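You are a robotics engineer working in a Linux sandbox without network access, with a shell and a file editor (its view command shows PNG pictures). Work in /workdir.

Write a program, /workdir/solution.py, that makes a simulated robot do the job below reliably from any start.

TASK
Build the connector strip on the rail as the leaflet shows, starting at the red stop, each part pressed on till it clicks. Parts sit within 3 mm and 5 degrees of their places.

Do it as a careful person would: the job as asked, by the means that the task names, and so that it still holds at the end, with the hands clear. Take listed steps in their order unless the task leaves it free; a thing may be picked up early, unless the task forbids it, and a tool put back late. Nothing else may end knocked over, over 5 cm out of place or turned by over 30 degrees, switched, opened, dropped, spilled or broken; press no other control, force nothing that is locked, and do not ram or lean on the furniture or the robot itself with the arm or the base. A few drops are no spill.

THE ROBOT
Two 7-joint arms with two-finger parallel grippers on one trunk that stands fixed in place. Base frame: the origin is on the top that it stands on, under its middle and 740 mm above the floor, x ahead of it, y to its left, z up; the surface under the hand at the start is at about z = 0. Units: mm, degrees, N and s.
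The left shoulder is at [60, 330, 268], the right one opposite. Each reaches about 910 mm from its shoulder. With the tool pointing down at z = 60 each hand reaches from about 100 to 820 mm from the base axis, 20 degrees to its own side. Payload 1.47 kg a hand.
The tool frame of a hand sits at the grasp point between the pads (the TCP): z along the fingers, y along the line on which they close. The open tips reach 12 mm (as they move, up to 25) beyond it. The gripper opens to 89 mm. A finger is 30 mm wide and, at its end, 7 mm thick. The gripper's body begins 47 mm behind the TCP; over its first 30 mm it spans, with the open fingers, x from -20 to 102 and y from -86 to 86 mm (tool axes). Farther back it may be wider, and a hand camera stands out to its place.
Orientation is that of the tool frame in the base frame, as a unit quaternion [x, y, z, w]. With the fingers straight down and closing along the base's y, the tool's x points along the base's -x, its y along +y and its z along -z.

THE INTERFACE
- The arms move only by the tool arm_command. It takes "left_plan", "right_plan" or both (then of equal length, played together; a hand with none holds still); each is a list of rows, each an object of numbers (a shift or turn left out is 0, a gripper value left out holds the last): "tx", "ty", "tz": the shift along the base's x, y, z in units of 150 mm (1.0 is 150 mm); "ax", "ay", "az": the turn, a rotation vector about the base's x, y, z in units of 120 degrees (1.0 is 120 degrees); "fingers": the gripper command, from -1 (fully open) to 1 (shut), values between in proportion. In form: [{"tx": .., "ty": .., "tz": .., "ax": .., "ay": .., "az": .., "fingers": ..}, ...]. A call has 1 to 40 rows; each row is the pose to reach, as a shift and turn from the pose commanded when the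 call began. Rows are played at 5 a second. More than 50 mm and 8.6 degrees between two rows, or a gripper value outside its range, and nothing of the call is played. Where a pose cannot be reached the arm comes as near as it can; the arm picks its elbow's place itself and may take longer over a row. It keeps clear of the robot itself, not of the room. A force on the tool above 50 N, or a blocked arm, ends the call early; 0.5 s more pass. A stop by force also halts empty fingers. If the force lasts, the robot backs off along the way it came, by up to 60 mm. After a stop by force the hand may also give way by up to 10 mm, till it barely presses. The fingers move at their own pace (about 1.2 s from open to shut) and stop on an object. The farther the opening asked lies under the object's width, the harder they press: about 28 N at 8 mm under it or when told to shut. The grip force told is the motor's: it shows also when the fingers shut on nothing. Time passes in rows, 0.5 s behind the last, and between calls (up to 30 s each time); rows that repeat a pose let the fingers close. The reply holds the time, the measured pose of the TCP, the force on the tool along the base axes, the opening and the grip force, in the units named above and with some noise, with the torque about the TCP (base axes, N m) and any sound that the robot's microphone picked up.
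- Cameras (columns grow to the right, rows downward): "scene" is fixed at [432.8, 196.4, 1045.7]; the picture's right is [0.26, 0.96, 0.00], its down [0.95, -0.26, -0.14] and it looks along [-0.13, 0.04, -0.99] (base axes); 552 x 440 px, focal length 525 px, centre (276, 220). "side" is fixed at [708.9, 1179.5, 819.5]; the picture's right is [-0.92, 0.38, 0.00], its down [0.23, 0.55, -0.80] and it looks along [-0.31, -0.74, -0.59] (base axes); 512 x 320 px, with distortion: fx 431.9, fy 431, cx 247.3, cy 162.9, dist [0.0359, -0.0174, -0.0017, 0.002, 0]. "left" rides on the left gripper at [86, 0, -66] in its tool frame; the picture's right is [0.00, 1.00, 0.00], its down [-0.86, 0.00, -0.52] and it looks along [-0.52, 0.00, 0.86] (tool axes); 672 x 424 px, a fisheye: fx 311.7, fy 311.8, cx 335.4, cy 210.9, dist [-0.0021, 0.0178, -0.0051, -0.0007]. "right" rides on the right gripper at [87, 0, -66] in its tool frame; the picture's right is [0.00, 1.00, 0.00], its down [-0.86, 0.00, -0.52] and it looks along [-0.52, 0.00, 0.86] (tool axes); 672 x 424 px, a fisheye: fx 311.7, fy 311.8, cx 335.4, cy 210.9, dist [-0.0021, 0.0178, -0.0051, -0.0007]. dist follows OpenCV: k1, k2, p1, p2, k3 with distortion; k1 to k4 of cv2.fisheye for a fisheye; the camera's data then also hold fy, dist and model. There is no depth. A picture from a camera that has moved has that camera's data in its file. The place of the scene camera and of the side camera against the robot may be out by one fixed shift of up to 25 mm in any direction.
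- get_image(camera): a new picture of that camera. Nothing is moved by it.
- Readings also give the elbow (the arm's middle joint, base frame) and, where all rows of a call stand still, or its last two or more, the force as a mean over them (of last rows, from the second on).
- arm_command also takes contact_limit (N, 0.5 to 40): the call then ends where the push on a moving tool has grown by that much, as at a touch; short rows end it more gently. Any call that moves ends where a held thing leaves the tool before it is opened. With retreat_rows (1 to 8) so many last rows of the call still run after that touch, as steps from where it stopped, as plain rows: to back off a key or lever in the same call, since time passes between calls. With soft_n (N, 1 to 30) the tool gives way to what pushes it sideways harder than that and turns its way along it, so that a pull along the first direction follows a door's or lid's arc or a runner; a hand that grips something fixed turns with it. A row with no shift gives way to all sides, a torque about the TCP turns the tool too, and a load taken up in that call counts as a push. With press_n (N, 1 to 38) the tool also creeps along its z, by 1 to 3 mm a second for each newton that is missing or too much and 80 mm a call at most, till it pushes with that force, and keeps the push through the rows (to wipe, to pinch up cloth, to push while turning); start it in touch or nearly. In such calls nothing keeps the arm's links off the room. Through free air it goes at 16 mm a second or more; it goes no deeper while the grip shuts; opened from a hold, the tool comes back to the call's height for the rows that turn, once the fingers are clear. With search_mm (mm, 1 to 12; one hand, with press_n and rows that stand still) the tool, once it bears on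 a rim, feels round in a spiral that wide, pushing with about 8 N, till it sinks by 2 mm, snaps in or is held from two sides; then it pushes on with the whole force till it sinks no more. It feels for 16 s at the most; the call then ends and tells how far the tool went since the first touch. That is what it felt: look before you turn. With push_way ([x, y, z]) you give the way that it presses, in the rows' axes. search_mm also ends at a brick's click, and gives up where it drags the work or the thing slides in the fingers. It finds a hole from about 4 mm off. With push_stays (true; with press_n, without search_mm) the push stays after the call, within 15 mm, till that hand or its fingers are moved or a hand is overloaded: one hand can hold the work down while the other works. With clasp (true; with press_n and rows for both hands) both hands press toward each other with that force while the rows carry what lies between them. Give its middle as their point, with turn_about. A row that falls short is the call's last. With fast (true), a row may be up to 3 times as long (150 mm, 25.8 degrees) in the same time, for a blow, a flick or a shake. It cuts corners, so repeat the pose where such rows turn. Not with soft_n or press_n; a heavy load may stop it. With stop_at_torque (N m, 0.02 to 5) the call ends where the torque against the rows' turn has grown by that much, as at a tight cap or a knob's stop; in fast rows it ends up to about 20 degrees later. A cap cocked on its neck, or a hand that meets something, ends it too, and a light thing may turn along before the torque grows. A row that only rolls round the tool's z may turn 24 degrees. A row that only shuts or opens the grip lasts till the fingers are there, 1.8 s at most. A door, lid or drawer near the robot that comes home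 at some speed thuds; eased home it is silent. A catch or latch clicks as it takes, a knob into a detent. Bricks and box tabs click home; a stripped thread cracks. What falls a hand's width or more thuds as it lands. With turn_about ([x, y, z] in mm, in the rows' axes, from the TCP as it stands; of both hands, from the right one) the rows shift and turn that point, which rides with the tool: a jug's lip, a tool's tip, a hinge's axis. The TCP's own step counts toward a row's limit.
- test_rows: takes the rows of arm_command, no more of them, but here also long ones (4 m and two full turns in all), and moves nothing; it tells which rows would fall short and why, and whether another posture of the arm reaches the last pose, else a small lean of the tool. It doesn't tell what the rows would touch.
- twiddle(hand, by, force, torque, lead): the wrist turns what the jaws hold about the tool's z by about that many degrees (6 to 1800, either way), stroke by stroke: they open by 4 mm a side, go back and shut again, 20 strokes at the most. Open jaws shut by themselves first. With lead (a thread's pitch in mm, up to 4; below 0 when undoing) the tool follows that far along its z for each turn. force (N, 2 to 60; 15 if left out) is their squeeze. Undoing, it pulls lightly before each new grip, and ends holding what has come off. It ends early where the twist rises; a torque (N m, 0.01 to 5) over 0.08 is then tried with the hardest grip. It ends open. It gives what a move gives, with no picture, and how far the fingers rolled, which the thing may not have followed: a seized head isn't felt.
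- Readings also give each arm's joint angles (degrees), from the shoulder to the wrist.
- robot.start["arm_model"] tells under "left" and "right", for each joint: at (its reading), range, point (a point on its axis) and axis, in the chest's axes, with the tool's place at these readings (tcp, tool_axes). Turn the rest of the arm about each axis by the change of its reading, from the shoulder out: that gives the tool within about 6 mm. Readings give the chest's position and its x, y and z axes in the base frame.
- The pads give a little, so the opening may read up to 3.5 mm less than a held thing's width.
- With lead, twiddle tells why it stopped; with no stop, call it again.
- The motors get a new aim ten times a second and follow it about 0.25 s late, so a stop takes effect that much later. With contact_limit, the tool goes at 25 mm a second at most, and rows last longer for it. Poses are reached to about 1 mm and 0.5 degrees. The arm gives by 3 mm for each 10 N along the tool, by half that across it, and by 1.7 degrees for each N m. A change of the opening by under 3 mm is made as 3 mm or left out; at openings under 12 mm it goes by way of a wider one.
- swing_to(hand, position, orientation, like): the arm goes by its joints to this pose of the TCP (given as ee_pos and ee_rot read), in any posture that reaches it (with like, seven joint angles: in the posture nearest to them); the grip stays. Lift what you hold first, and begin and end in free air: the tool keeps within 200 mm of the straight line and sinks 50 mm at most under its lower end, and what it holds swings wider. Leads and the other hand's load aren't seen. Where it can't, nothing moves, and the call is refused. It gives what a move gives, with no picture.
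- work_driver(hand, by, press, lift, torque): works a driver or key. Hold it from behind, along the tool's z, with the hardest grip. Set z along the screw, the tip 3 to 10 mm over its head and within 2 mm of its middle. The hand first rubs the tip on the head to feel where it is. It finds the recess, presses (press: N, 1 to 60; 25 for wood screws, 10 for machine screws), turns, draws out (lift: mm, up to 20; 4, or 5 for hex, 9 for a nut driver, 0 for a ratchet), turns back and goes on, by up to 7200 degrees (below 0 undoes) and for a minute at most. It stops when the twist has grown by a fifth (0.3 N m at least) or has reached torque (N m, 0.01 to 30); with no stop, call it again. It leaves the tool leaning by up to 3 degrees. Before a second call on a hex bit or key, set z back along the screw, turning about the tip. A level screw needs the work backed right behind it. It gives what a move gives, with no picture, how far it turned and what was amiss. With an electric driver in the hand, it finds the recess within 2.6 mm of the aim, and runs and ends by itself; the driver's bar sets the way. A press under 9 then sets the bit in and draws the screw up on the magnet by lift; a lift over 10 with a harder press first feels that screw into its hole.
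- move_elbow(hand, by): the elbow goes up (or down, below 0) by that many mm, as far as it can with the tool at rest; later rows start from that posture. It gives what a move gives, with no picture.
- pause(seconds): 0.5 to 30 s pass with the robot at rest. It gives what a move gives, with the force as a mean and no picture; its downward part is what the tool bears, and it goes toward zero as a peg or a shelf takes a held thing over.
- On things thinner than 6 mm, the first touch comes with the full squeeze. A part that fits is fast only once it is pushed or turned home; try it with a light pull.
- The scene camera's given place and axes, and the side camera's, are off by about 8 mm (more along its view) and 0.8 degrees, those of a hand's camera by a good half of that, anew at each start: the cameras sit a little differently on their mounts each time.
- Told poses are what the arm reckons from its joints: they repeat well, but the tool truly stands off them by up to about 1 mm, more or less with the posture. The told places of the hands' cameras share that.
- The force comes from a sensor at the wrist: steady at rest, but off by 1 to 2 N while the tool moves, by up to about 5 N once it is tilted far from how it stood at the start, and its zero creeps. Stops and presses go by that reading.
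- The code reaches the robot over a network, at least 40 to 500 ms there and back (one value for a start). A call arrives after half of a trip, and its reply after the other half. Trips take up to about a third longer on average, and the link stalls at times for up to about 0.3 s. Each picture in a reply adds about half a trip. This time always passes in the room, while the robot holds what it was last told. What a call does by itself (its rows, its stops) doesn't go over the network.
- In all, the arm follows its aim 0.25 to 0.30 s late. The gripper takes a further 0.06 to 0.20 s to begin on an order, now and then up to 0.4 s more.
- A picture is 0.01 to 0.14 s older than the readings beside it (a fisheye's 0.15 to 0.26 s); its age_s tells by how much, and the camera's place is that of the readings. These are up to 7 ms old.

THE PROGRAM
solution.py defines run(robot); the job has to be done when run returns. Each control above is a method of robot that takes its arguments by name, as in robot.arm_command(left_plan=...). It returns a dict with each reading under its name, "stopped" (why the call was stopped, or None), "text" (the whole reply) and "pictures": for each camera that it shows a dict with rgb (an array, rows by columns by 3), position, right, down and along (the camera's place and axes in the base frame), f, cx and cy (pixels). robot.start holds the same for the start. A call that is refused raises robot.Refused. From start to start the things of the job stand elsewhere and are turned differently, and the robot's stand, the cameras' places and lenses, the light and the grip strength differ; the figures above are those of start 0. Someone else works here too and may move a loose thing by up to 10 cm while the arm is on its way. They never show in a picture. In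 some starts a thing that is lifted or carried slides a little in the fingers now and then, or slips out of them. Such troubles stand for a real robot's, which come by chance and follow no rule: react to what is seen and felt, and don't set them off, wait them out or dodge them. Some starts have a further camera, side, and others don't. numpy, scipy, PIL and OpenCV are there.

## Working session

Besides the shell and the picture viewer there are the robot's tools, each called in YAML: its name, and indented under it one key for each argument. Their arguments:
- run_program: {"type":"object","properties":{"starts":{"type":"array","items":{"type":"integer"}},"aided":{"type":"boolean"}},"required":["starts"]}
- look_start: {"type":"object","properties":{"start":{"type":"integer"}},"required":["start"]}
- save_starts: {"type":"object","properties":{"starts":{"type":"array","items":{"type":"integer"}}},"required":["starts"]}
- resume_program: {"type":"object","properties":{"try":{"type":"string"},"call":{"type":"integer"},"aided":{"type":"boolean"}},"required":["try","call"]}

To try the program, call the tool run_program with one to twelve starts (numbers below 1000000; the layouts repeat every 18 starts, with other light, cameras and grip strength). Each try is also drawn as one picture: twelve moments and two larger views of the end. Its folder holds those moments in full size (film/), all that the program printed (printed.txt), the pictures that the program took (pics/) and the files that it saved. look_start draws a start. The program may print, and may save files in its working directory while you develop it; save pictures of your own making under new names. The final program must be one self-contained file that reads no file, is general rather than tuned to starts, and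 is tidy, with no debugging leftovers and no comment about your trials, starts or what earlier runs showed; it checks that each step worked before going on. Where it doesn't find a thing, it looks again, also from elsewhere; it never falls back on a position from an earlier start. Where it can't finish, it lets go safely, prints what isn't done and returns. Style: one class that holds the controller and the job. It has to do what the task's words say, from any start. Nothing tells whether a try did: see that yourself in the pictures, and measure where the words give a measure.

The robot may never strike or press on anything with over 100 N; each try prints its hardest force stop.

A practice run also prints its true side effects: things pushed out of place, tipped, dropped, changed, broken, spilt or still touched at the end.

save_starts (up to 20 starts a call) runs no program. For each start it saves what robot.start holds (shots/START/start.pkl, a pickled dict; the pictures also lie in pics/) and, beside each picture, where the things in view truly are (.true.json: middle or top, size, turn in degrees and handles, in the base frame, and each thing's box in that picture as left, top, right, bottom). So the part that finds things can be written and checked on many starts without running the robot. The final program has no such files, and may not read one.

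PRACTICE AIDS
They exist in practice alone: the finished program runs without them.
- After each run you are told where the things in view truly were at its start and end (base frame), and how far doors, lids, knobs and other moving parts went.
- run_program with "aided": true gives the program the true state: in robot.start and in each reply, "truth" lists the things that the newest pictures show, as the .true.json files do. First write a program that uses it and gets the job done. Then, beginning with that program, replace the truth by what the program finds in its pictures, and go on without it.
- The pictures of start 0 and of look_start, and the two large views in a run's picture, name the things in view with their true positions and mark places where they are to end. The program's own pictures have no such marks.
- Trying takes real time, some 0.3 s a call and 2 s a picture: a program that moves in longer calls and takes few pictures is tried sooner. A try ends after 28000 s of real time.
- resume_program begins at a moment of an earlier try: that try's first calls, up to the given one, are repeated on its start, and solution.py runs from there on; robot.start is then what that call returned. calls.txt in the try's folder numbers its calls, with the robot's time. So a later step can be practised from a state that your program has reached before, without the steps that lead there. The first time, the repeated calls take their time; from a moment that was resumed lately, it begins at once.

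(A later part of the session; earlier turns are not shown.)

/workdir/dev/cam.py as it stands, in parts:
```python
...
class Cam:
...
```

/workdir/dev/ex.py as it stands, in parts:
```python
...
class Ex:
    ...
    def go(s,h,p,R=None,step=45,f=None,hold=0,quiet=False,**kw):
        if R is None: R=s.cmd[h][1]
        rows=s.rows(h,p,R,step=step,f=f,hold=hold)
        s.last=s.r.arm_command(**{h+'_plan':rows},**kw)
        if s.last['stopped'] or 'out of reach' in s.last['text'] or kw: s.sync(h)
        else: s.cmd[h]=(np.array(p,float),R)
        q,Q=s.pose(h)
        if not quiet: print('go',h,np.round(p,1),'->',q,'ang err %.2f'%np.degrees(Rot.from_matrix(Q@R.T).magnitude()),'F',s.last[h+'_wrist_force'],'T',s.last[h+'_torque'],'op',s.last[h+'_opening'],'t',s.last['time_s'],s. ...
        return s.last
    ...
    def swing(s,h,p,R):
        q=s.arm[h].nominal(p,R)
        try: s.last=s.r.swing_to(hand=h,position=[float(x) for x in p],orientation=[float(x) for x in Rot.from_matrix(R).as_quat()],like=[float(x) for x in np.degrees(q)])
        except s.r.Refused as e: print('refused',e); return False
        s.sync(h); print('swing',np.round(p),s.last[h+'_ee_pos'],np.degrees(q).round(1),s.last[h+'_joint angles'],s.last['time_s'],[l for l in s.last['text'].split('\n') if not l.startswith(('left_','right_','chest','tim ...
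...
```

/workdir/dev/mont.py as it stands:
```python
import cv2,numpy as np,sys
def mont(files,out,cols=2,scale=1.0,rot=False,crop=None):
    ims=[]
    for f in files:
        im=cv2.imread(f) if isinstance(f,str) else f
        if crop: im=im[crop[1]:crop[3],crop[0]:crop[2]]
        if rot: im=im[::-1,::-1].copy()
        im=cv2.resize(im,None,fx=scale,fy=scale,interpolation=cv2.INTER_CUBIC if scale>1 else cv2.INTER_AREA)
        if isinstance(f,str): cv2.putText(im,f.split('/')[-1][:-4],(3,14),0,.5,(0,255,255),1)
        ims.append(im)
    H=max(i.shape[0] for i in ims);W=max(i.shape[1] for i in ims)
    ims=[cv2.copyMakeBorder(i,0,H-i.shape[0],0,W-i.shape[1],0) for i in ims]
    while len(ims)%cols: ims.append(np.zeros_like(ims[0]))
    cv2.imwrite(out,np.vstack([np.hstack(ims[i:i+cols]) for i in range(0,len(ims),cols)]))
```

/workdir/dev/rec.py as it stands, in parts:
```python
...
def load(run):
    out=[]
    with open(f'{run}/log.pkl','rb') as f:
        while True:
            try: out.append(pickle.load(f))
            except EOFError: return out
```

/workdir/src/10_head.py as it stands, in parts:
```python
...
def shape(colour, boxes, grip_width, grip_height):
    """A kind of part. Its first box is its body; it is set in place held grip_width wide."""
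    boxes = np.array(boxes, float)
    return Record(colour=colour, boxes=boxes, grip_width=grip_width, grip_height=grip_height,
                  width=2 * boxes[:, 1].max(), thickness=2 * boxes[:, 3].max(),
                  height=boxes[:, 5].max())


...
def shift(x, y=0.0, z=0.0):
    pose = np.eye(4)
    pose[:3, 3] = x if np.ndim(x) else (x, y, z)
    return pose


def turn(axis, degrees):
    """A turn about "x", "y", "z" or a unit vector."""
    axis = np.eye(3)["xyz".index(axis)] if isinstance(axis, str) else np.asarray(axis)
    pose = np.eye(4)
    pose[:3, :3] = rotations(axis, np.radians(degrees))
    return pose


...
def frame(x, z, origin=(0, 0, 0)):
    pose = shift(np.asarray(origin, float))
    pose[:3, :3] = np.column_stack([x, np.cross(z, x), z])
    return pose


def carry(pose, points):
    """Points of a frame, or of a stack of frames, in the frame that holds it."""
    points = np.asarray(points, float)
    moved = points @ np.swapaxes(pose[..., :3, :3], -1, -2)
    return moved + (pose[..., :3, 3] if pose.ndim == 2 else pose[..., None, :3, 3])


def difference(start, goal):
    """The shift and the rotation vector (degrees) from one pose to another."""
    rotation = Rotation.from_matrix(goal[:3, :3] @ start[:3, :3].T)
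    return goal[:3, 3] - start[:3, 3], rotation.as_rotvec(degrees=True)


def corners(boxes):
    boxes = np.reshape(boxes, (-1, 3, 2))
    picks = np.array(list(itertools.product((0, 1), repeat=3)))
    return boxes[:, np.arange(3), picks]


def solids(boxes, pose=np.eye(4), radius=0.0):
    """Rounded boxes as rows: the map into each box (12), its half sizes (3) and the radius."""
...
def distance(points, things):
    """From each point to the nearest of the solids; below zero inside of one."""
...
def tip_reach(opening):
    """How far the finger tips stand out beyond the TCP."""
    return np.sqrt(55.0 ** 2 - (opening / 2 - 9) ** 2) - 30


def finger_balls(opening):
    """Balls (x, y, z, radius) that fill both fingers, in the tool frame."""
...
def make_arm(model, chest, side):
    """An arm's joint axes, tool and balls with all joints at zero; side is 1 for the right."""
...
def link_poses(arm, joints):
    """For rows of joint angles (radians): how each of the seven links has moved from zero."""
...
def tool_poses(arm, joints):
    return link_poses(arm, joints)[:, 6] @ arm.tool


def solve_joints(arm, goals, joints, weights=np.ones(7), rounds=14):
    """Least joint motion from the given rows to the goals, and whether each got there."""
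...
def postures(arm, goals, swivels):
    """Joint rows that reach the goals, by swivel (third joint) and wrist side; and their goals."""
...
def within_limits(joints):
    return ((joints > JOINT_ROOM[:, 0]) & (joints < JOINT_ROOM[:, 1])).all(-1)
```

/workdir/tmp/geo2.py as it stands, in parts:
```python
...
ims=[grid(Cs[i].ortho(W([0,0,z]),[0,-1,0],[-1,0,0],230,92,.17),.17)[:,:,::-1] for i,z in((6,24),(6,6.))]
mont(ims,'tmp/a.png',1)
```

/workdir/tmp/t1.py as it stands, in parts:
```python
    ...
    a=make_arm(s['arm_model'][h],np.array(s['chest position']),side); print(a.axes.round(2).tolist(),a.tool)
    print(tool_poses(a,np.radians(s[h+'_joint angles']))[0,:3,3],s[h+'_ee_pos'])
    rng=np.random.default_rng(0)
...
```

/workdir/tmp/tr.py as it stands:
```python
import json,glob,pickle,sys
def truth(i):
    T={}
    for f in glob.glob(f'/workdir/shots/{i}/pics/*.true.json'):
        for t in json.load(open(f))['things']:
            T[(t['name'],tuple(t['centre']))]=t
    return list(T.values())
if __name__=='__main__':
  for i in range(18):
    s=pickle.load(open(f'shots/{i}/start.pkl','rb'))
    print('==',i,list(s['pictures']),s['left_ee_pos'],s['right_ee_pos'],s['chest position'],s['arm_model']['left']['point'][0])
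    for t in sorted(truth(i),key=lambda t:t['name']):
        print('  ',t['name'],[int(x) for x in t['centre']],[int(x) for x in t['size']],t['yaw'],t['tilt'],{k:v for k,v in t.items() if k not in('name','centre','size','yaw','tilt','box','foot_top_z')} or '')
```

```bash
cd /workdir; cat > src/30_class.py <<'E'


class Setback(Exception):
    pass


class StripBuilder:
    """The controller of both arms and the job."""

    def __init__(self, robot):
        self.robot = robot
        self.now = robot.start
        chest = np.array(robot.start["chest position"], float)
        self.arms = {hand: make_arm(robot.start["arm_model"][hand], chest, side)
                     for hand, side in zip(HANDS, (-1, 1))}
        self.random = np.random.default_rng(0)
        self.mounts = {}
        self.rail = self.holder = self.leaflet = self.held = self.working = None
        self.loose, self.built = [], []

    # Readings

    def pose(self, hand):
        pose = shift(np.array(self.now[hand + "_ee_pos"], float))
        pose[:3, :3] = Rotation.from_quat(self.now[hand + "_ee_rot"]).as_matrix()
        return pose

    def joints(self, hand):
        return np.radians(self.now[hand + "_joint angles"])

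    def opening(self, hand):
        return self.now[hand + "_opening"]

    def force(self, hand):
        return np.array(self.now[hand + "_wrist_force"], float)

    # The room

    def trunk(self):
        """The mast between the arms and the column under each shoulder."""
        things = [solids([(0, 0, 0, 0, 0, 30), (0, 0, 0, 0, 30, 90)], radius=(52, 38)),
                  solids([(-105, 70, -28, 28, 80, 128)], radius=6),
                  solids([(0, 0, 0, 0, 0, 900)], shift(0, 0, 115) @ turn("y", -14.6), 30)]
        for arm in self.arms.values():
            things.append(solids([(0, 0, 0, 0, 0, 150), (0, 0, 0, 0, -10, 8), (-75, 0, 0, 0, 20, 50)],
                                 shift(*arm.shoulder[:2]), (56, 65, 28)))
        return np.vstack(things)

    def furniture(self):
        things = [solids([(-3000, 3000, -3000, 3000, -500, 0)])]
        if self.rail is not None:
            left, right, _, back = BENCH
            things.append(solids([PLATE, RAIL, STOP, (-3000, left, -400, 3000, 0, 2000),
                                  (-3000, 3000, back, 3000, 0, 2000),
                                  (right + 30, 3000, -300, 3000, 0, 280)], self.rail))
        if self.holder is not None:
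            things.append(solids([HOLDER], self.holder))
        if self.leaflet is not None:
            things.append(solids([(-215, 215, -5, 190, -150, 305)], self.leaflet @ turn("x", -28)))
        return np.vstack(things)

    def obstacles(self, hand, without=None):
        """Everything that this hand's arm has to keep off."""
        other = HANDS[hand == "left"]
        balls = self.arm_balls(other, self.joints(other), self.opening(other))[0]
        balls = balls[balls[:, 3] > 15]
        things = [self.furniture(), self.trunk(),
                  solids(np.repeat(balls[:, :3], 2, axis=1), radius=balls[:, 3] + 15)]
        things += [solids(SHAPES[part.kind].boxes, part.pose)
                   for part in self.loose + self.built if part is not without]
        return np.vstack(things)

    def hand_balls(self, opening, held=None):
        balls = [BODY_BALLS, finger_balls(opening)]
        if held is not None:
            points = carry(held.pose, corners(SHAPES[held.kind].boxes).reshape(-1, 3))
            balls.append(np.column_stack([points, np.full(len(points), 2.0)]))
        return np.vstack(balls)

    def arm_balls(self, hand, joints, opening, held=None):
        """For each row of joints: the balls of the arm, then those of the hand."""
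        arm, tool = self.arms[hand], self.hand_balls(opening, held)
        links = link_poses(arm, joints)
        riders = links[:, ARM_BALLS[:, 0].astype(int) - 1]
        centres = np.concatenate([
            np.einsum("nkab,kb->nka", riders[..., :3, :3], arm.balls) + riders[..., :3, 3],
            carry(links[:, 6] @ arm.tool, tool[:, :3])], 1)
        radii = np.broadcast_to(np.r_[ARM_BALLS[:, 3], tool[:, 3]], centres.shape[:2])
        return np.concatenate([centres, radii[..., None]], 2)

    def hand_room(self, poses, opening, things):
        """The least gap between the hand and the things, at each tool pose."""
        balls = self.hand_balls(opening)
        return (distance(carry(poses, balls[:, :3]), things) - balls[:, 3]).min(-1)

    def arm_room(self, hand, joints, opening, things, held=None, links_only=False):
        """The least gap of the arm to the things and to itself, for each row of joints."""
        balls = self.arm_balls(hand, joints, opening, held)
        count, body = len(ARM_BALLS), len(BODY_BALLS)
        moving = balls[:, 3:count if links_only else None]
        gaps = distance(moving[..., :3], things) - moving[..., 3]
        gaps[:, :count - 3] -= 6

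        def between(first, second):
            apart = np.linalg.norm(first[:, :, None, :3] - second[:, None, :, :3], axis=-1)
            return (apart - first[:, :, None, 3] - second[:, None, :, 3]).min((1, 2))

        front = balls[:, 15:][:, balls[0, 15:, 3] > 8]
        return np.minimum.reduce([gaps.min(1), between(balls[:, :8], front),
                                  between(balls[:, 8:17], balls[:, count + 2:count + body]) + 10])

    # Planning

    def stations(self, hand, goals, away, opening, things, least=0.5):
        """The tool poses among the goals that this arm can come to in a straight line from
        the shift away: for each its index, its cost and the joints at the line's far end."""
        goals = np.array(goals).reshape(-1, 4, 4)
        away = np.broadcast_to(away, (len(goals), 3))
        index = np.arange(len(goals))
        for part in (0, 0.1, 0.25, 0.5, 1) if away.any() else (0,):
            poses = goals[index].copy()
            poses[:, :3, 3] += away[index] * part
            index = index[self.hand_room(poses, opening, things) > least]
        if not len(index):
            return []
        first, which = postures(self.arms[hand], goals[index], (0, -35, 35, -70, 70))
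        index, joints, room = index[which], first, np.full(len(first), 40.0)
        for part in (0, 0.5, 1) if away.any() else (0,):
            if not len(index):
                return []
            poses = goals[index].copy()
            poses[:, :3, 3] += away[index] * part
            joints, reached = solve_joints(self.arms[hand], poses, joints)
            room = np.minimum(room, self.arm_room(hand, joints, opening, things, links_only=True))
            keep = reached & within_limits(joints) & (room > 4)
            index, joints, first, room = index[keep], joints[keep], first[keep], room[keep]
        if not len(index):
            return []
        spare = np.minimum(np.minimum(first, joints) - JOINT_ROOM[:, 0],
                           JOINT_ROOM[:, 1] - np.maximum(first, joints)).min(1)
        sweep = np.abs(joints - first).max(1)
        costs = (0.5 * np.abs(first[:, 2]) + 0.4 * np.abs(first[:, 4]) + 3 * sweep
                 + 0.25 * np.abs(joints - self.joints(hand)).max(1) * (hand == self.working)
                 + 5 * np.maximum(0, 0.25 - spare) + (40 - room) / 20)
        found = {}
        for row in np.argsort(costs):
            if sweep[row] < 0.6 and index[row] not in found:
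                found[index[row]] = Record(hand=hand, index=index[row], cost=costs[row],
                                           joints=joints[row], pose=goals[index[row]],
                                           hover=shift(away[index[row]]) @ goals[index[row]])
        return list(found.values())

    def route(self, hand, goal):
        """Rows of joints that lead to the goal in straight, free lines; None if there are none."""
        arm, start, things = self.arms[hand], self.joints(hand), self.obstacles(hand)

        def room(joints):
            return self.arm_room(hand, joints, self.opening(hand), things, self.held)

        ends = room(np.array([start, goal]))
        if ends[1] < 0:
            return None

        def free(first, last):
            steps = int(np.abs(last - first) @ (40, 40, 25, 30, 18, 18, 8)) + 3
            path = np.linspace(first, last, steps)
            needed = np.minimum.reduce([ends[0] - 2 + 40 * np.abs(path - start).max(1),
                                        ends[1] - 2 + 40 * np.abs(path - goal).max(1),
                                        np.full(steps, 18.0)])
            return all((room(path[at::4]) > needed[at::4]).all() for at in (2, 0, 1, 3)[:steps]
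                       if at < steps)

        if free(start, goal):
            return [goal]
        pair = np.array([start, goal])
        for rise in (50, 110, 200):
            lifted, reached = solve_joints(arm, shift(0, 0, rise) @ tool_poses(arm, pair), pair)
            if (reached & within_limits(lifted)).all():
                for path in ([lifted.mean(0)], list(lifted)):
                    if all(free(a, b) for a, b in zip([start] + path, path + [goal])):
                        return path + [goal]
        onward, backward = [], []
        for spread in (0.25, 0.45, 0.7, 1.0):
            vias = (start + (goal - start) * self.random.random((150, 1))
                    + self.random.normal(0, spread, (150, 7)))
            vias = vias[within_limits(vias) & (tool_poses(arm, vias)[:, 2, 3] < 560)]
            vias = vias[room(vias) > 25] if len(vias) else vias
            lengths = np.abs(vias - start).sum(1) + np.abs(vias - goal).sum(1)
            for via in vias[np.argsort(lengths)[:25]]:
                there, back = free(start, via), free(via, goal)
                if there and back:
                    return [via, goal]
                onward += [via] * there
                backward += [via] * back
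            pairs = sorted(itertools.product(onward, backward), key=lambda p: np.abs(p[0] - p[1]).sum())
            for first, second in pairs[:20]:
                if free(first, second):
                    return [first, second, goal]
        return None

    # Motion

    def act(self, control, **arguments):
        """Calls a control that moves the robot; true if it ran to its end."""
        self.now = getattr(self.robot, control)(**arguments)
        return not self.now["stopped"] and "out of reach" not in self.now["text"]

    def move(self, hand, goal, step=25.0, opening=None, rest=0, **options):
        """Takes the tool in a straight line to a pose."""
        by, twist = difference(self.pose(hand), goal)
        count = int(np.clip(np.ceil(max(np.linalg.norm(by) / step, np.linalg.norm(twist) / 6)),
                            1, 40 - rest))
        rows = []
        for part in np.minimum(1, np.arange(1, count + rest + 1) / count):
            values = np.r_[by / 150, twist / 120] * part
            rows.append(dict(zip(("tx", "ty", "tz", "ax", "ay", "az"), values.tolist())))
            if opening is not None:
                rows[-1]["fingers"] = float(np.clip(1 - 2 * opening / FULL_OPENING, -1, 1))
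        return self.act("arm_command", **{hand + "_plan": rows}, **options)

    def settle(self, hand, goal, within=0.25):
        """Corrects the tool's pose till it reads right."""
        for _ in range(4):
            by, twist = difference(self.pose(hand), goal)
            if np.linalg.norm(by) < within and np.linalg.norm(twist) < within:
                break
            self.move(hand, goal, rest=1)

    def set_fingers(self, hand, opening):
        self.move(hand, self.pose(hand), opening=opening, rest=1)

    def swing(self, hand, goal):
        """Goes by the joints, in pieces short enough for the tool to stay near its line."""
        arm, start = self.arms[hand], self.joints(hand)
        for pieces in range(1, 7):
            path = tool_poses(arm, np.linspace(start, goal, 8 * pieces + 1))[:, :3, 3]
            legs = [path[at:at + 9] for at in range(0, 8 * pieces, 8)]
            if all(np.linalg.norm(leg - np.linspace(leg[0], leg[-1], 9), axis=1).max() < 110
                   and leg[:, 2].min() > leg[[0, -1], 2].min() - 30 for leg in legs):
                break
        for joints in np.linspace(start, goal, pieces + 1)[1:]:
            pose = tool_poses(arm, joints)[0]
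            if not self.act("swing_to", hand=hand, position=pose[:3, 3].tolist(),
                            orientation=Rotation.from_matrix(pose[:3, :3]).as_quat().tolist(),
                            like=np.degrees(joints).tolist()):
                raise Setback("the arm was stopped on its way")

    def travel(self, hand, goal):
        """Takes the arm to a row of joints round everything; false if it finds no way."""
        path = self.route(hand, goal)
        try:
            for joints in path or []:
                self.swing(hand, joints)
        except self.robot.Refused:
            return False
        return path is not None

    def park(self, hand):
        """Folds the arm up over its own column, turned to where it is least in the way."""
        rows = np.array([np.radians([heading, lean, 0, bend, 0, 180 - bend - lean, 0])
                         for heading in range(-150, 151, 15)
                         for lean, bend in ((-25, 128), (-45, 140))])
        rows[:, 6] = np.clip(self.joints(hand)[6], -2.4, 2.4)
        things = np.vstack([self.furniture(), self.trunk()])
        room = self.arm_room(hand, rows, self.opening(hand), things)
        balls = self.arm_balls(hand, rows, self.opening(hand))[:, 6:len(ARM_BALLS) + 1, :3]
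        other = self.arms[HANDS[hand == "left"]].shoulder
        apart = sum(np.linalg.norm(balls - spot, axis=2).min(1)
                    for spot in (other, carry(self.rail, (0, 80, 250))))
        costs = 6 * np.maximum(0, 60 - room) - apart + 15 * np.abs(rows - self.joints(hand)).max(1)
        for row in rows[np.argsort(costs)[:6]]:
            if self.travel(hand, row):
                return

    def use(self, hand):
        """Makes this hand the working one; the other gets out of its way."""
        if self.working != hand:
            self.park(HANDS[hand == "left"])
            self.working = hand
E
cat > src/40_grasp.py <<'E'

    # Grips

    def seating_grip(self, kind, lean):
        """The tool in the part's frame, across its width and leaning out over its +y face,
        with nothing of the fingers beyond the other face."""
        form = SHAPES[kind]
        tool = turn("x", -lean) @ frame((0, 1, 0), -UP)
        corner = np.array([0, 1.6 - form.thickness / 2, form.grip_height])
        tool[:3, 3] = corner - tool[:3, :3] @ (-15, 0, tip_reach(form.grip_width))
        return tool

    def seat(self, step):
        kind, along, height = STEPS[step]
        return self.rail @ shift(along, 0, height) @ turn("z", 0 if "bridge" in kind else -90)
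E
cat > dev/mk.py <<'E'
import glob
def build():
    open('/workdir/main.py','w').write(''.join(open(f).read() for f in sorted(glob.glob('/workdir/src/*.py'))))
if __name__=='__main__': build()
E
python dev/mk.py
cat > dev/sim.py <<'E'
"""offline scenes from the saved truth"""
import sys,pickle; sys.path[:0]=['/workdir','/workdir/dev','/workdir/tmp']
from main import *
from tr import truth
np.set_printoptions(precision=2,suppress=True,linewidth=170)
class Fake:
    Refused=type('Refused',(Exception,),{})
    def __init__(s,i): s.start=pickle.load(open(f'/workdir/shots/{i}/start.pkl','rb'))
def fixtures(b,T):
    p=[t for t in T if t['name']=='partition plate'][0]; yaw=(p['yaw']+180)%-180
    P=shift(*p['centre'][:2])@turn('z',yaw)
    b.rail=P@shift(-114.3,-98.3); b.holder=b.rail@shift(203,98.3)
    l=[t for t in T if t['name']=='leaflet'][0]
    b.leaflet=shift(*l['centre'][:2])@turn('z',l['yaw'])@shift(0,-96)
E
cat > tmp/t2.py <<'E'
import sys,time; sys.path[:0]=['dev']
from sim import *
for i in (1,5,0,10):
    b=StripBuilder(Fake(i)); fixtures(b,truth(i)); print('layout',i,b.rail[:3,3])
    def trav(h,q):
        p=b.route(h,q)
        if p is None: return False
        b.now=dict(b.now); b.now[h+'_joint angles']=np.degrees(q); print('  park',h,np.degrees(q),len(p),tool_poses(b.arms[h],q)[0,:3,3]); return True
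    b.travel=trav
    for h in HANDS:
        b.now=dict(b.now); q,_=solve_joints(b.arms[h],shift(0,0,380-b.pose(h)[2,3])@b.pose(h),b.joints(h)); b.now[h+'_joint angles']=np.degrees(q[0])
    for h in HANDS: b.park(h)
    for st in (0,1,8,9,12):
        kind=STEPS[st][0]
        for h in HANDS:
            t=time.time()
            leans=(20,25,30,35)
            S=b.stations(h,[b.seat(st)@b.seating_grip(kind,l) for l in leans],UP*80,SHAPES[kind].grip_width+10,b.obstacles(h))
            print(' ',st,h,[(leans[s.index],round(s.cost,1)) for s in S],np.degrees(S[0].joints).round() if S else '','%.2f'%(time.time()-t))
E
python tmp/t2.py
```

```text
layout 1 [ 194.7 -100.7    0. ]
  0 left []  0.00
  0 right []  0.00
  1 left []  0.00
  1 right []  0.00
  8 left []  0.00
  8 right []  0.00
  9 left []  0.00
  9 right []  0.00
  12 left []  0.00
  12 right []  0.00
layout 5 [194.7 199.3   0. ]
  0 left []  0.00
  0 right []  0.00
  1 left []  0.00
  1 right []  0.00
  8 left []  0.00
  8 right []  0.00
  9 left []  0.00
  9 right []  0.00
  12 left []  0.00
  12 right []  0.00
layout 0 [278.31 215.33   0.  ]
  0 left []  0.00
  0 right []  0.00
  1 left []  0.00
  1 right []  0.00
  8 left []  0.00
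  8 right []  0.00
  9 left []  0.00
  9 right []  0.00
  12 left []  0.00
  12 right []  0.00
layout 10 [208.31 144.33   0.  ]
  0 left []  0.00
  0 right []  0.00
  1 left []  0.00
  1 right []  0.00
  8 left []  0.00
  8 right []  0.00
  9 left []  0.00
  9 right []  0.00
  12 left []  0.00
  12 right []  0.00
```

```bash
cd /workdir; cat > tmp/t3.py <<'E'
import sys,time; sys.path[:0]=['dev']
from sim import *
b=StripBuilder(Fake(1)); fixtures(b,truth(1))
T=b.seat(1)@b.seating_grip('phase terminal',28); print(T)
th=b.obstacles('left'); B=b.hand_balls(44); P=carry(T,B[:,:3])
print(np.array([(distance(P,th[i:i+1])-B[:,3]).min() for i in range(len(th))]))
print(b.arm_room('left',b.joints('left'),88,th))
print(b.leaflet,b.rail)
E
python tmp/t3.py
```

```text
[[  0.    -1.    -0.   194.7 ]
 [ -0.88  -0.     0.47 -69.61]
 [ -0.47   0.    -0.88  73.02]
 [  0.     0.     0.     1.  ]]
[  45.28   39.28   19.79   26.74  544.66  425.    513.53   72.8   204.71  122.29  121.51   77.89  127.13  333.87  328.24  361.99  118.28  126.69  150.93  202.03  195.31
  187.12  185.12  181.    177.76  183.86  134.61   91.05   34.93  -35.07  -94.34 -137.   -204.26 -236.8  -250.32 -251.48 -344.31 -417.29  254.1   235.31  249.85  230.62
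  217.76  246.15  230.74  215.79  203.69  192.32  228.82  253.97  187.    196.63  253.29  268.44]
[-1167.14]
[[  0.03   1.     0.   436.06]
 [ -1.     0.03   0.   -37.35]
 [  0.     0.     1.     0.  ]
 [  0.     0.     0.     1.  ]] [[   0.     1.     0.   194.7]
 [  -1.     0.     0.  -100.7]
 [   0.     0.     1.     0. ]
 [   0.     0.     0.     1. ]]
```

```bash
cd /workdir; sed -i 's/np.r_\[ARM_BALLS\[:, 3\], tool/np.r_[ARM_BALLS[:, 4], tool/' src/30_class.py; python dev/mk.py; python tmp/t2.py
```

```text
layout 1 [ 194.7 -100.7    0. ]
  park left [   0.    -25.      0.    128.      0.     77.   -137.51] 1 [411.15 330.03 307.38]
  park right [ -15.    -25.      0.    128.      0.     77.   -137.51] 1 [ 399.26 -420.79  307.49]
  0 left [(20, np.float64(0.7)), (25, np.float64(1.1)), (30, np.float64(1.8)), (35, np.float64(2.3))] [ 74.   9.   0. 118.  -6.  72. -14.] 0.01
  0 right [(20, np.float64(2.2)), (25, np.float64(3.0)), (30, np.float64(4.8))] [   8.  -14.   35.  145. -142.  -39.  -75.] 0.01
  1 left [(20, np.float64(0.7)), (25, np.float64(1.5)), (30, np.float64(2.2))] [ 74.  10.   0. 115.  -6.  74. -13.] 0.01
  1 right [(20, np.float64(2.2)), (25, np.float64(2.8)), (30, np.float64(4.7)), (35, np.float64(4.9))] [   3.  -18.   36.  147. -140.  -42.  -80.] 0.01
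  8 left []  0.00
  8 right [(20, np.float64(2.8)), (25, np.float64(4.2))] [  12.  -27.    8.  158. -149.  -47.  -93.] 0.01
  9 left []  0.00
  9 right [(20, np.float64(3.6)), (25, np.float64(4.9))] [   6.  -28.    8.  160. -148.  -47.  -99.] 0.01
  12 left []  0.00
  12 right [(20, np.float64(3.1)), (25, np.float64(4.4))] [   8.  -30.    7.  158. -150.  -51.  -95.] 0.01
layout 5 [194.7 199.3   0. ]
  park left [-30.   -25.     0.   128.     0.    77.   137.51] 1 [363.93 505.5  307.43]
  park right [   0.    -25.      0.    128.      0.     77.   -129.92] 1 [ 410.87 -329.88  307.32]
  0 left [(35, np.float64(1.9)), (30, np.float64(2.2)), (25, np.float64(2.8)), (20, np.float64(3.6))] [ 58. -32.   1. 162. -17.  81. -24.] 0.01
  0 right [(30, np.float64(2.1)), (25, np.float64(2.3)), (35, np.float64(2.4))] [ 93.  15. -15. 124.  39.  15. 134.] 0.01
  1 left [(35, np.float64(1.6)), (30, np.float64(1.9)), (25, np.float64(2.3)), (20, np.float64(2.8))] [ 60. -30.   1. 159. -16.  83. -23.] 0.01
  1 right [(30, np.float64(1.7)), (25, np.float64(1.9)), (35, np.float64(2.2))] [ 93.  13. -16. 126.  37.  15. 135.] 0.01
  8 left [(35, np.float64(0.9)), (30, np.float64(0.9)), (25, np.float64(1.0)), (20, np.float64(1.0))] [ 68. -11.   0. 143. -13.  81. -16.] 0.01
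  8 right [(25, np.float64(1.3)), (20, np.float64(1.5)), (30, np.float64(2.4)), (35, np.float64(3.0))] [ 33.  -4.  41. 142.  29.  19. 139.] 0.02
  9 left [(35, np.float64(0.9)), (30, np.float64(0.9)), (25, np.float64(0.9)), (20, np.float64(1.0))] [ 68.  -7.   0. 141. -12.  80. -16.] 0.01
  9 right [(25, np.float64(1.4)), (20, np.float64(1.6)), (30, np.float64(3.1)), (35, np.float64(3.1))] [ 42.  -5.  32. 145.  32.  18. 135.] 0.02
  12 left [(35, np.float64(0.8)), (30, np.float64(0.9)), (25, np.float64(0.9)), (20, np.float64(0.9))] [ 69.  -9.   0. 139. -12.  83. -16.] 0.01
  12 right [(25, np.float64(1.4)), (20, np.float64(1.5)), (30, np.float64(2.4)), (35, np.float64(3.6))] [ 40.  -8.  33. 144.  32.  22. 136.] 0.02
layout 0 [278.31 215.33   0.  ]
  park left [-45.   -25.     0.   128.     0.    77.   137.51] 1 [308.13 578.21 307.52]
  park right [   0.    -45.      0.    140.      0.     85.   -130.74] 1 [ 313.94 -329.9   312.91]
  0 left [(25, np.float64(2.0)), (30, np.float64(2.2)), (20, np.float64(2.3)), (35, np.float64(2.5))] [ 49.  -6.  -0. 146. 145. -48. 119.] 0.02
  0 right [(20, np.float64(1.2)), (25, np.float64(1.3)), (30, np.float64(1.4)), (35, np.float64(1.8))] [  32.   31.   42.  103.  -44.   41. -128.] 0.01
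  1 left [(25, np.float64(2.0)), (30, np.float64(2.2)), (20, np.float64(2.4)), (35, np.float64(2.4))] [ 52.  -7.  -1. 145. 147. -50. 120.] 0.02
  1 right [(20, np.float64(1.2)), (25, np.float64(1.4)), (30, np.float64(1.6)), (35, np.float64(1.9))] [  31.   28.   42.  106.  -41.   41. -128.] 0.01
  8 left [(35, np.float64(1.8)), (30, np.float64(2.0)), (25, np.float64(2.2)), (20, np.float64(2.3))] [ 71. -31.   1. 162. -33.  70. -46.] 0.01
  8 right [(20, np.float64(1.7)), (25, np.float64(2.0)), (30, np.float64(2.1)), (35, np.float64(2.2))] [  28.    9.   46.  127.  -31.   32. -129.] 0.02
  9 left [(35, np.float64(1.6)), (30, np.float64(1.9)), (25, np.float64(2.1)), (20, np.float64(2.3))] [ 74. -28.   1. 161. -32.  70. -43.] 0.01
  9 right [(20, np.float64(1.9)), (25, np.float64(2.1)), (30, np.float64(2.2)), (35, np.float64(2.3))] [  27.    8.   47.  130.  -30.   30. -128.] 0.02
  12 left [(35, np.float64(1.6)), (30, np.float64(1.8)), (25, np.float64(2.0)), (20, np.float64(2.1))] [ 75. -31.   1. 159. -31.  73. -45.] 0.01
  12 right [(20, np.float64(1.8)), (25, np.float64(2.1)), (30, np.float64(2.3)), (35, np.float64(2.4))] [  29.    4.   45.  130.  -24.   32. -132.] 0.01
layout 10 [208.31 144.33   0.  ]
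  park left [-15.   -25.     0.   128.     0.    77.   137.51] 1 [398.82 420.9  307.75]
  park right [  15.    -45.      0.    140.      0.     85.   -132.24] 1 [ 305.11 -264.26  313.15]
  0 left [(35, np.float64(1.8)), (30, np.float64(2.1)), (25, np.float64(2.2)), (20, np.float64(2.4))] [ 69. -31.   1. 163. -34.  68. -47.] 0.01
  0 right [(20, np.float64(0.8)), (25, np.float64(1.0)), (30, np.float64(1.3)), (35, np.float64(2.1))] [  67.    9.    5.  126.  -21.   28. -136.] 0.02
  1 left [(35, np.float64(1.7)), (30, np.float64(1.9)), (25, np.float64(2.1)), (20, np.float64(2.3))] [ 72. -31.   1. 162. -32.  70. -46.] 0.01
  1 right [(20, np.float64(0.8)), (25, np.float64(1.1)), (30, np.float64(1.4)), (35, np.float64(2.1))] [  68.    6.    5.  128.  -20.   29. -136.] 0.02
  8 left []  0.00
  8 right []  0.00
  9 left []  0.00
  9 right []  0.00
  12 left []  0.00
  12 right []  0.00
```

```bash
cd /workdir; cat > tmp/col.py <<'E'
import sys,json,glob; sys.path[:0]=['dev','tmp']
from cam import *
import matplotlib; matplotlib.use('Agg'); import matplotlib.pyplot as plt
D=[];M=[]
for d in sorted(glob.glob('shots/*')):
    for c in('left','right'):
        C=Cam.load(f'{d}/pics/000_{c}'); im=cv2.GaussianBlur(C.rgb,(0,0),.8).astype(float)
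        r,g,b=im.transpose(2,0,1); m=(g>1.5*r)&(g>b)&(b>1.2*r)&(g>50); mat=np.median(im[m],0); M.append(np.r_[mat,m.mean()])
        for t in json.load(open(f'{d}/pics/000_{c}.true.json'))['things']:
            if t['name']=='leaflet' or 'box' not in t: continue
            x0,y0,x1,y1=t['box']
            if min(x1-x0,y1-y0)<14: continue
            p=im[int((y0+y1)/2),int((x0+x1)/2)]; D.append((t['name'],p,mat))
M=np.array(M); print(M.min(0),M.max(0),np.median(M,0))
fig,ax=plt.subplots(1,3,figsize=(15,5))
for n,p,m in D:
    L=np.log(p+8)-np.log(m+8); k=dict(c=[p/255],s=14,marker='x' if 'tag' in n else 'o',edgecolors='k',linewidths=.3)
    ax[0].scatter(L[0]-L[1],L[2]-L[1],**k); ax[1].scatter(L[0]-L[1],L[1],**k); l=np.log(p+8); ax[2].scatter(l[0]-l[1],l[2]-l[1],**k)
l=np.log(M[:,:3]+8); ax[2].scatter(l[:,0]-l[:,1],l[:,2]-l[:,1],c='c',marker='+')
plt.tight_layout(); plt.savefig('tmp/a.png',dpi=85)
E
python tmp/col.py 2>&1 | tail -3
```

```text
    import matplotlib; matplotlib.use('Agg'); import matplotlib.pyplot as plt
    ^^^^^^^^^^^^^^^^^
ModuleNotFoundError: No module named 'matplotlib'
```

View /workdir/tmp/a.png

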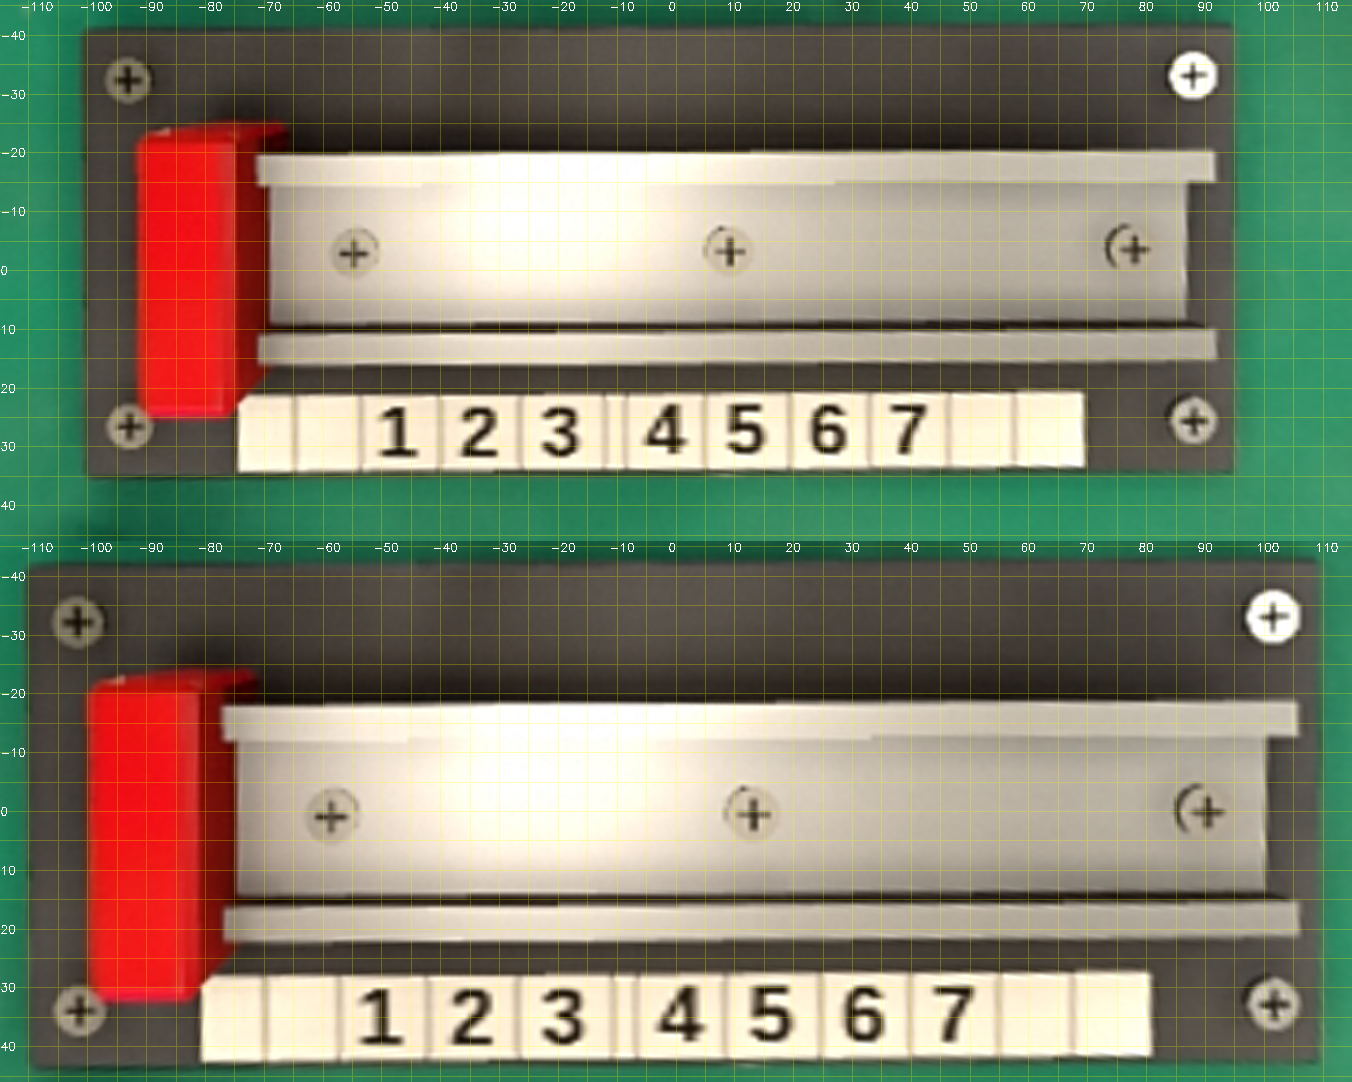

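```bash
cd /workdir; sed -i '/matplotlib/d;/^fig/,$d' tmp/col.py; cat >> tmp/col.py <<'E'
np.set_printoptions(precision=2,suppress=True,linewidth=170)
l=np.log(M[:,:3]+8); print('mat r-g',np.percentile(l[:,0]-l[:,1],[0,10,50,90,100]),'b-g',np.percentile(l[:,2]-l[:,1],[0,10,50,90,100]))
for n in sorted({d[0] for d in D}):
    P=np.array([d[1] for d in D if d[0]==n]);m=np.array([d[2] for d in D if d[0]==n]); l=np.log(P+8); L=l-np.log(m+8); q=[10,25,50,75,90]
    print(n,len(P),np.median(P,0)); print('   abs r-g',np.percentile(l[:,0]-l[:,1],q),'b-g',np.percentile(l[:,2]-l[:,1],q)); print('   rel r-g',np.percentile(L[:,0]-L[:,1],q),'b-g',np.percentile(L[:,2]-L[:,1],q),'g',np.percentile(L[:,1],q))
from mont import *
mont([f'shots/{i}/pics/000_{c}.png' for i,c in((2,'left'),(4,'left'),(5,'left'),(7,'right'),(9,'left'),(12,'right'),(13,'left'),(15,'left'),(16,'left'),(18,'left'),(20,'left'),(55,'right'))],'tmp/a.png',3,.66)
E
python tmp/col.py
```

```text
Traceback (most recent call last):
  File "/workdir/tmp/col.py", line 12, in <module>
    p=im[int((y0+y1)/2),int((x0+x1)/2)]; D.append((t['name'],p,mat))
      ~~^^^^^^^^^^^^^^^^^^^^^^^^^^^^^^^
IndexError: index 672 is out of bounds for axis 1 with size 672
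```

View /workdir/tmp/a.png

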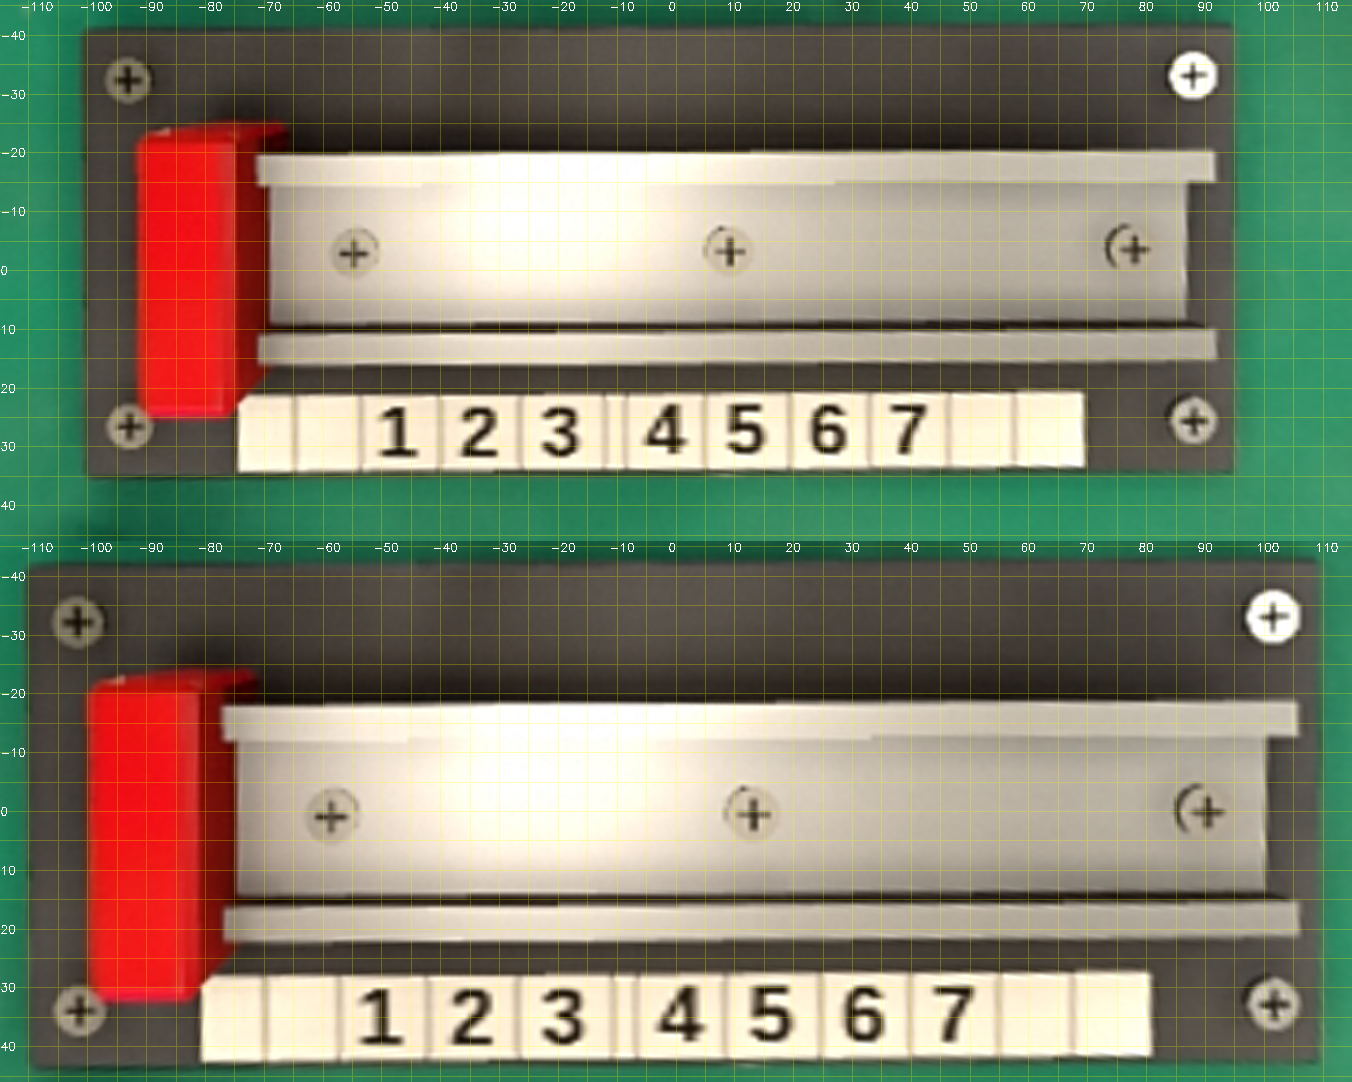

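```bash
cd /workdir; sed -i 's/if min(x1-x0,y1-y0)<14: continue/if min(x1-x0,y1-y0)<14 or x0<30 or y0<0 or x1>640 or y1>300: continue/' tmp/col.py; rm tmp/a.png; python tmp/col.py
```

```text
[22.         85.         53.          0.19494048] [ 51.         143.         106.           0.56957898] [ 31.5        110.          83.           0.39461373]
mat r-g [-1.24 -1.19 -1.09 -1.01 -0.87] b-g [-0.42 -0.33 -0.24 -0.19 -0.16]
earth terminal 31 [ 56. 153.  35.]
   abs r-g [-1.02 -0.96 -0.92 -0.86 -0.79] b-g [-1.55 -1.46 -1.28 -1.06 -0.98]
   rel r-g [0.06 0.13 0.17 0.25 0.34] b-g [-1.24 -1.19 -1.02 -0.85 -0.68] g [0.16 0.27 0.32 0.36 0.38]
end clamp 50 [31.  30.5 32. ]
   abs r-g [-0.04  0.    0.03  0.07  0.11] b-g [-0.09 -0.01  0.06  0.12  0.15]
   rel r-g [1.02 1.05 1.11 1.19 1.25] b-g [0.21 0.24 0.3  0.34 0.37] g [-1.5  -1.29 -1.16 -0.9  -0.7 ]
marker tag 16 [224.  226.5 210.5]
   abs r-g [-0.01  0.    0.02  0.03  0.06] b-g [-0.1  -0.08 -0.04 -0.    0.  ]
   rel r-g [1.07 1.08 1.09 1.15 1.17] b-g [0.18 0.19 0.21 0.22 0.24] g [0.59 0.64 0.68 0.71 0.73]
neutral terminal 48 [ 26.   92.5 186. ]
   abs r-g [-1.42 -1.3  -1.1  -0.82 -0.66] b-g [0.57 0.62 0.65 0.67 0.69]
   rel r-g [-0.37 -0.2  -0.05  0.3   0.43] b-g [0.86 0.88 0.91 0.93 0.96] g [-0.23 -0.17 -0.13 -0.08 -0.04]
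partition plate 13 [146.  68.   4.]
   abs r-g [0.65 0.66 0.69 0.72 0.73] b-g [-1.9  -1.85 -1.81 -1.58 -1.18]
   rel r-g [1.66 1.69 1.76 1.81 1.82] b-g [-1.66 -1.61 -1.59 -1.37 -0.9 ] g [-0.49 -0.48 -0.44 -0.39 -0.24]
phase terminal 77 [162. 160. 157.]
   abs r-g [-0.03 -0.01  0.    0.02  0.03] b-g [-0.07 -0.05 -0.01  0.01  0.02]
   rel r-g [1.   1.05 1.08 1.15 1.17] b-g [0.21 0.22 0.23 0.24 0.24] g [0.29 0.32 0.36 0.41 0.43]
plug-in bridge 44 [168.  41.  44.]
   abs r-g [-0.97 -0.81  1.37  1.63  1.79] b-g [-0.23 -0.06  0.08  0.61  0.65]
   rel r-g [0.11 0.26 2.41 2.71 2.83] b-g [0.07 0.2  0.3  0.86 0.88] g [-1.43 -1.15 -0.81 -0.23 -0.14]
```

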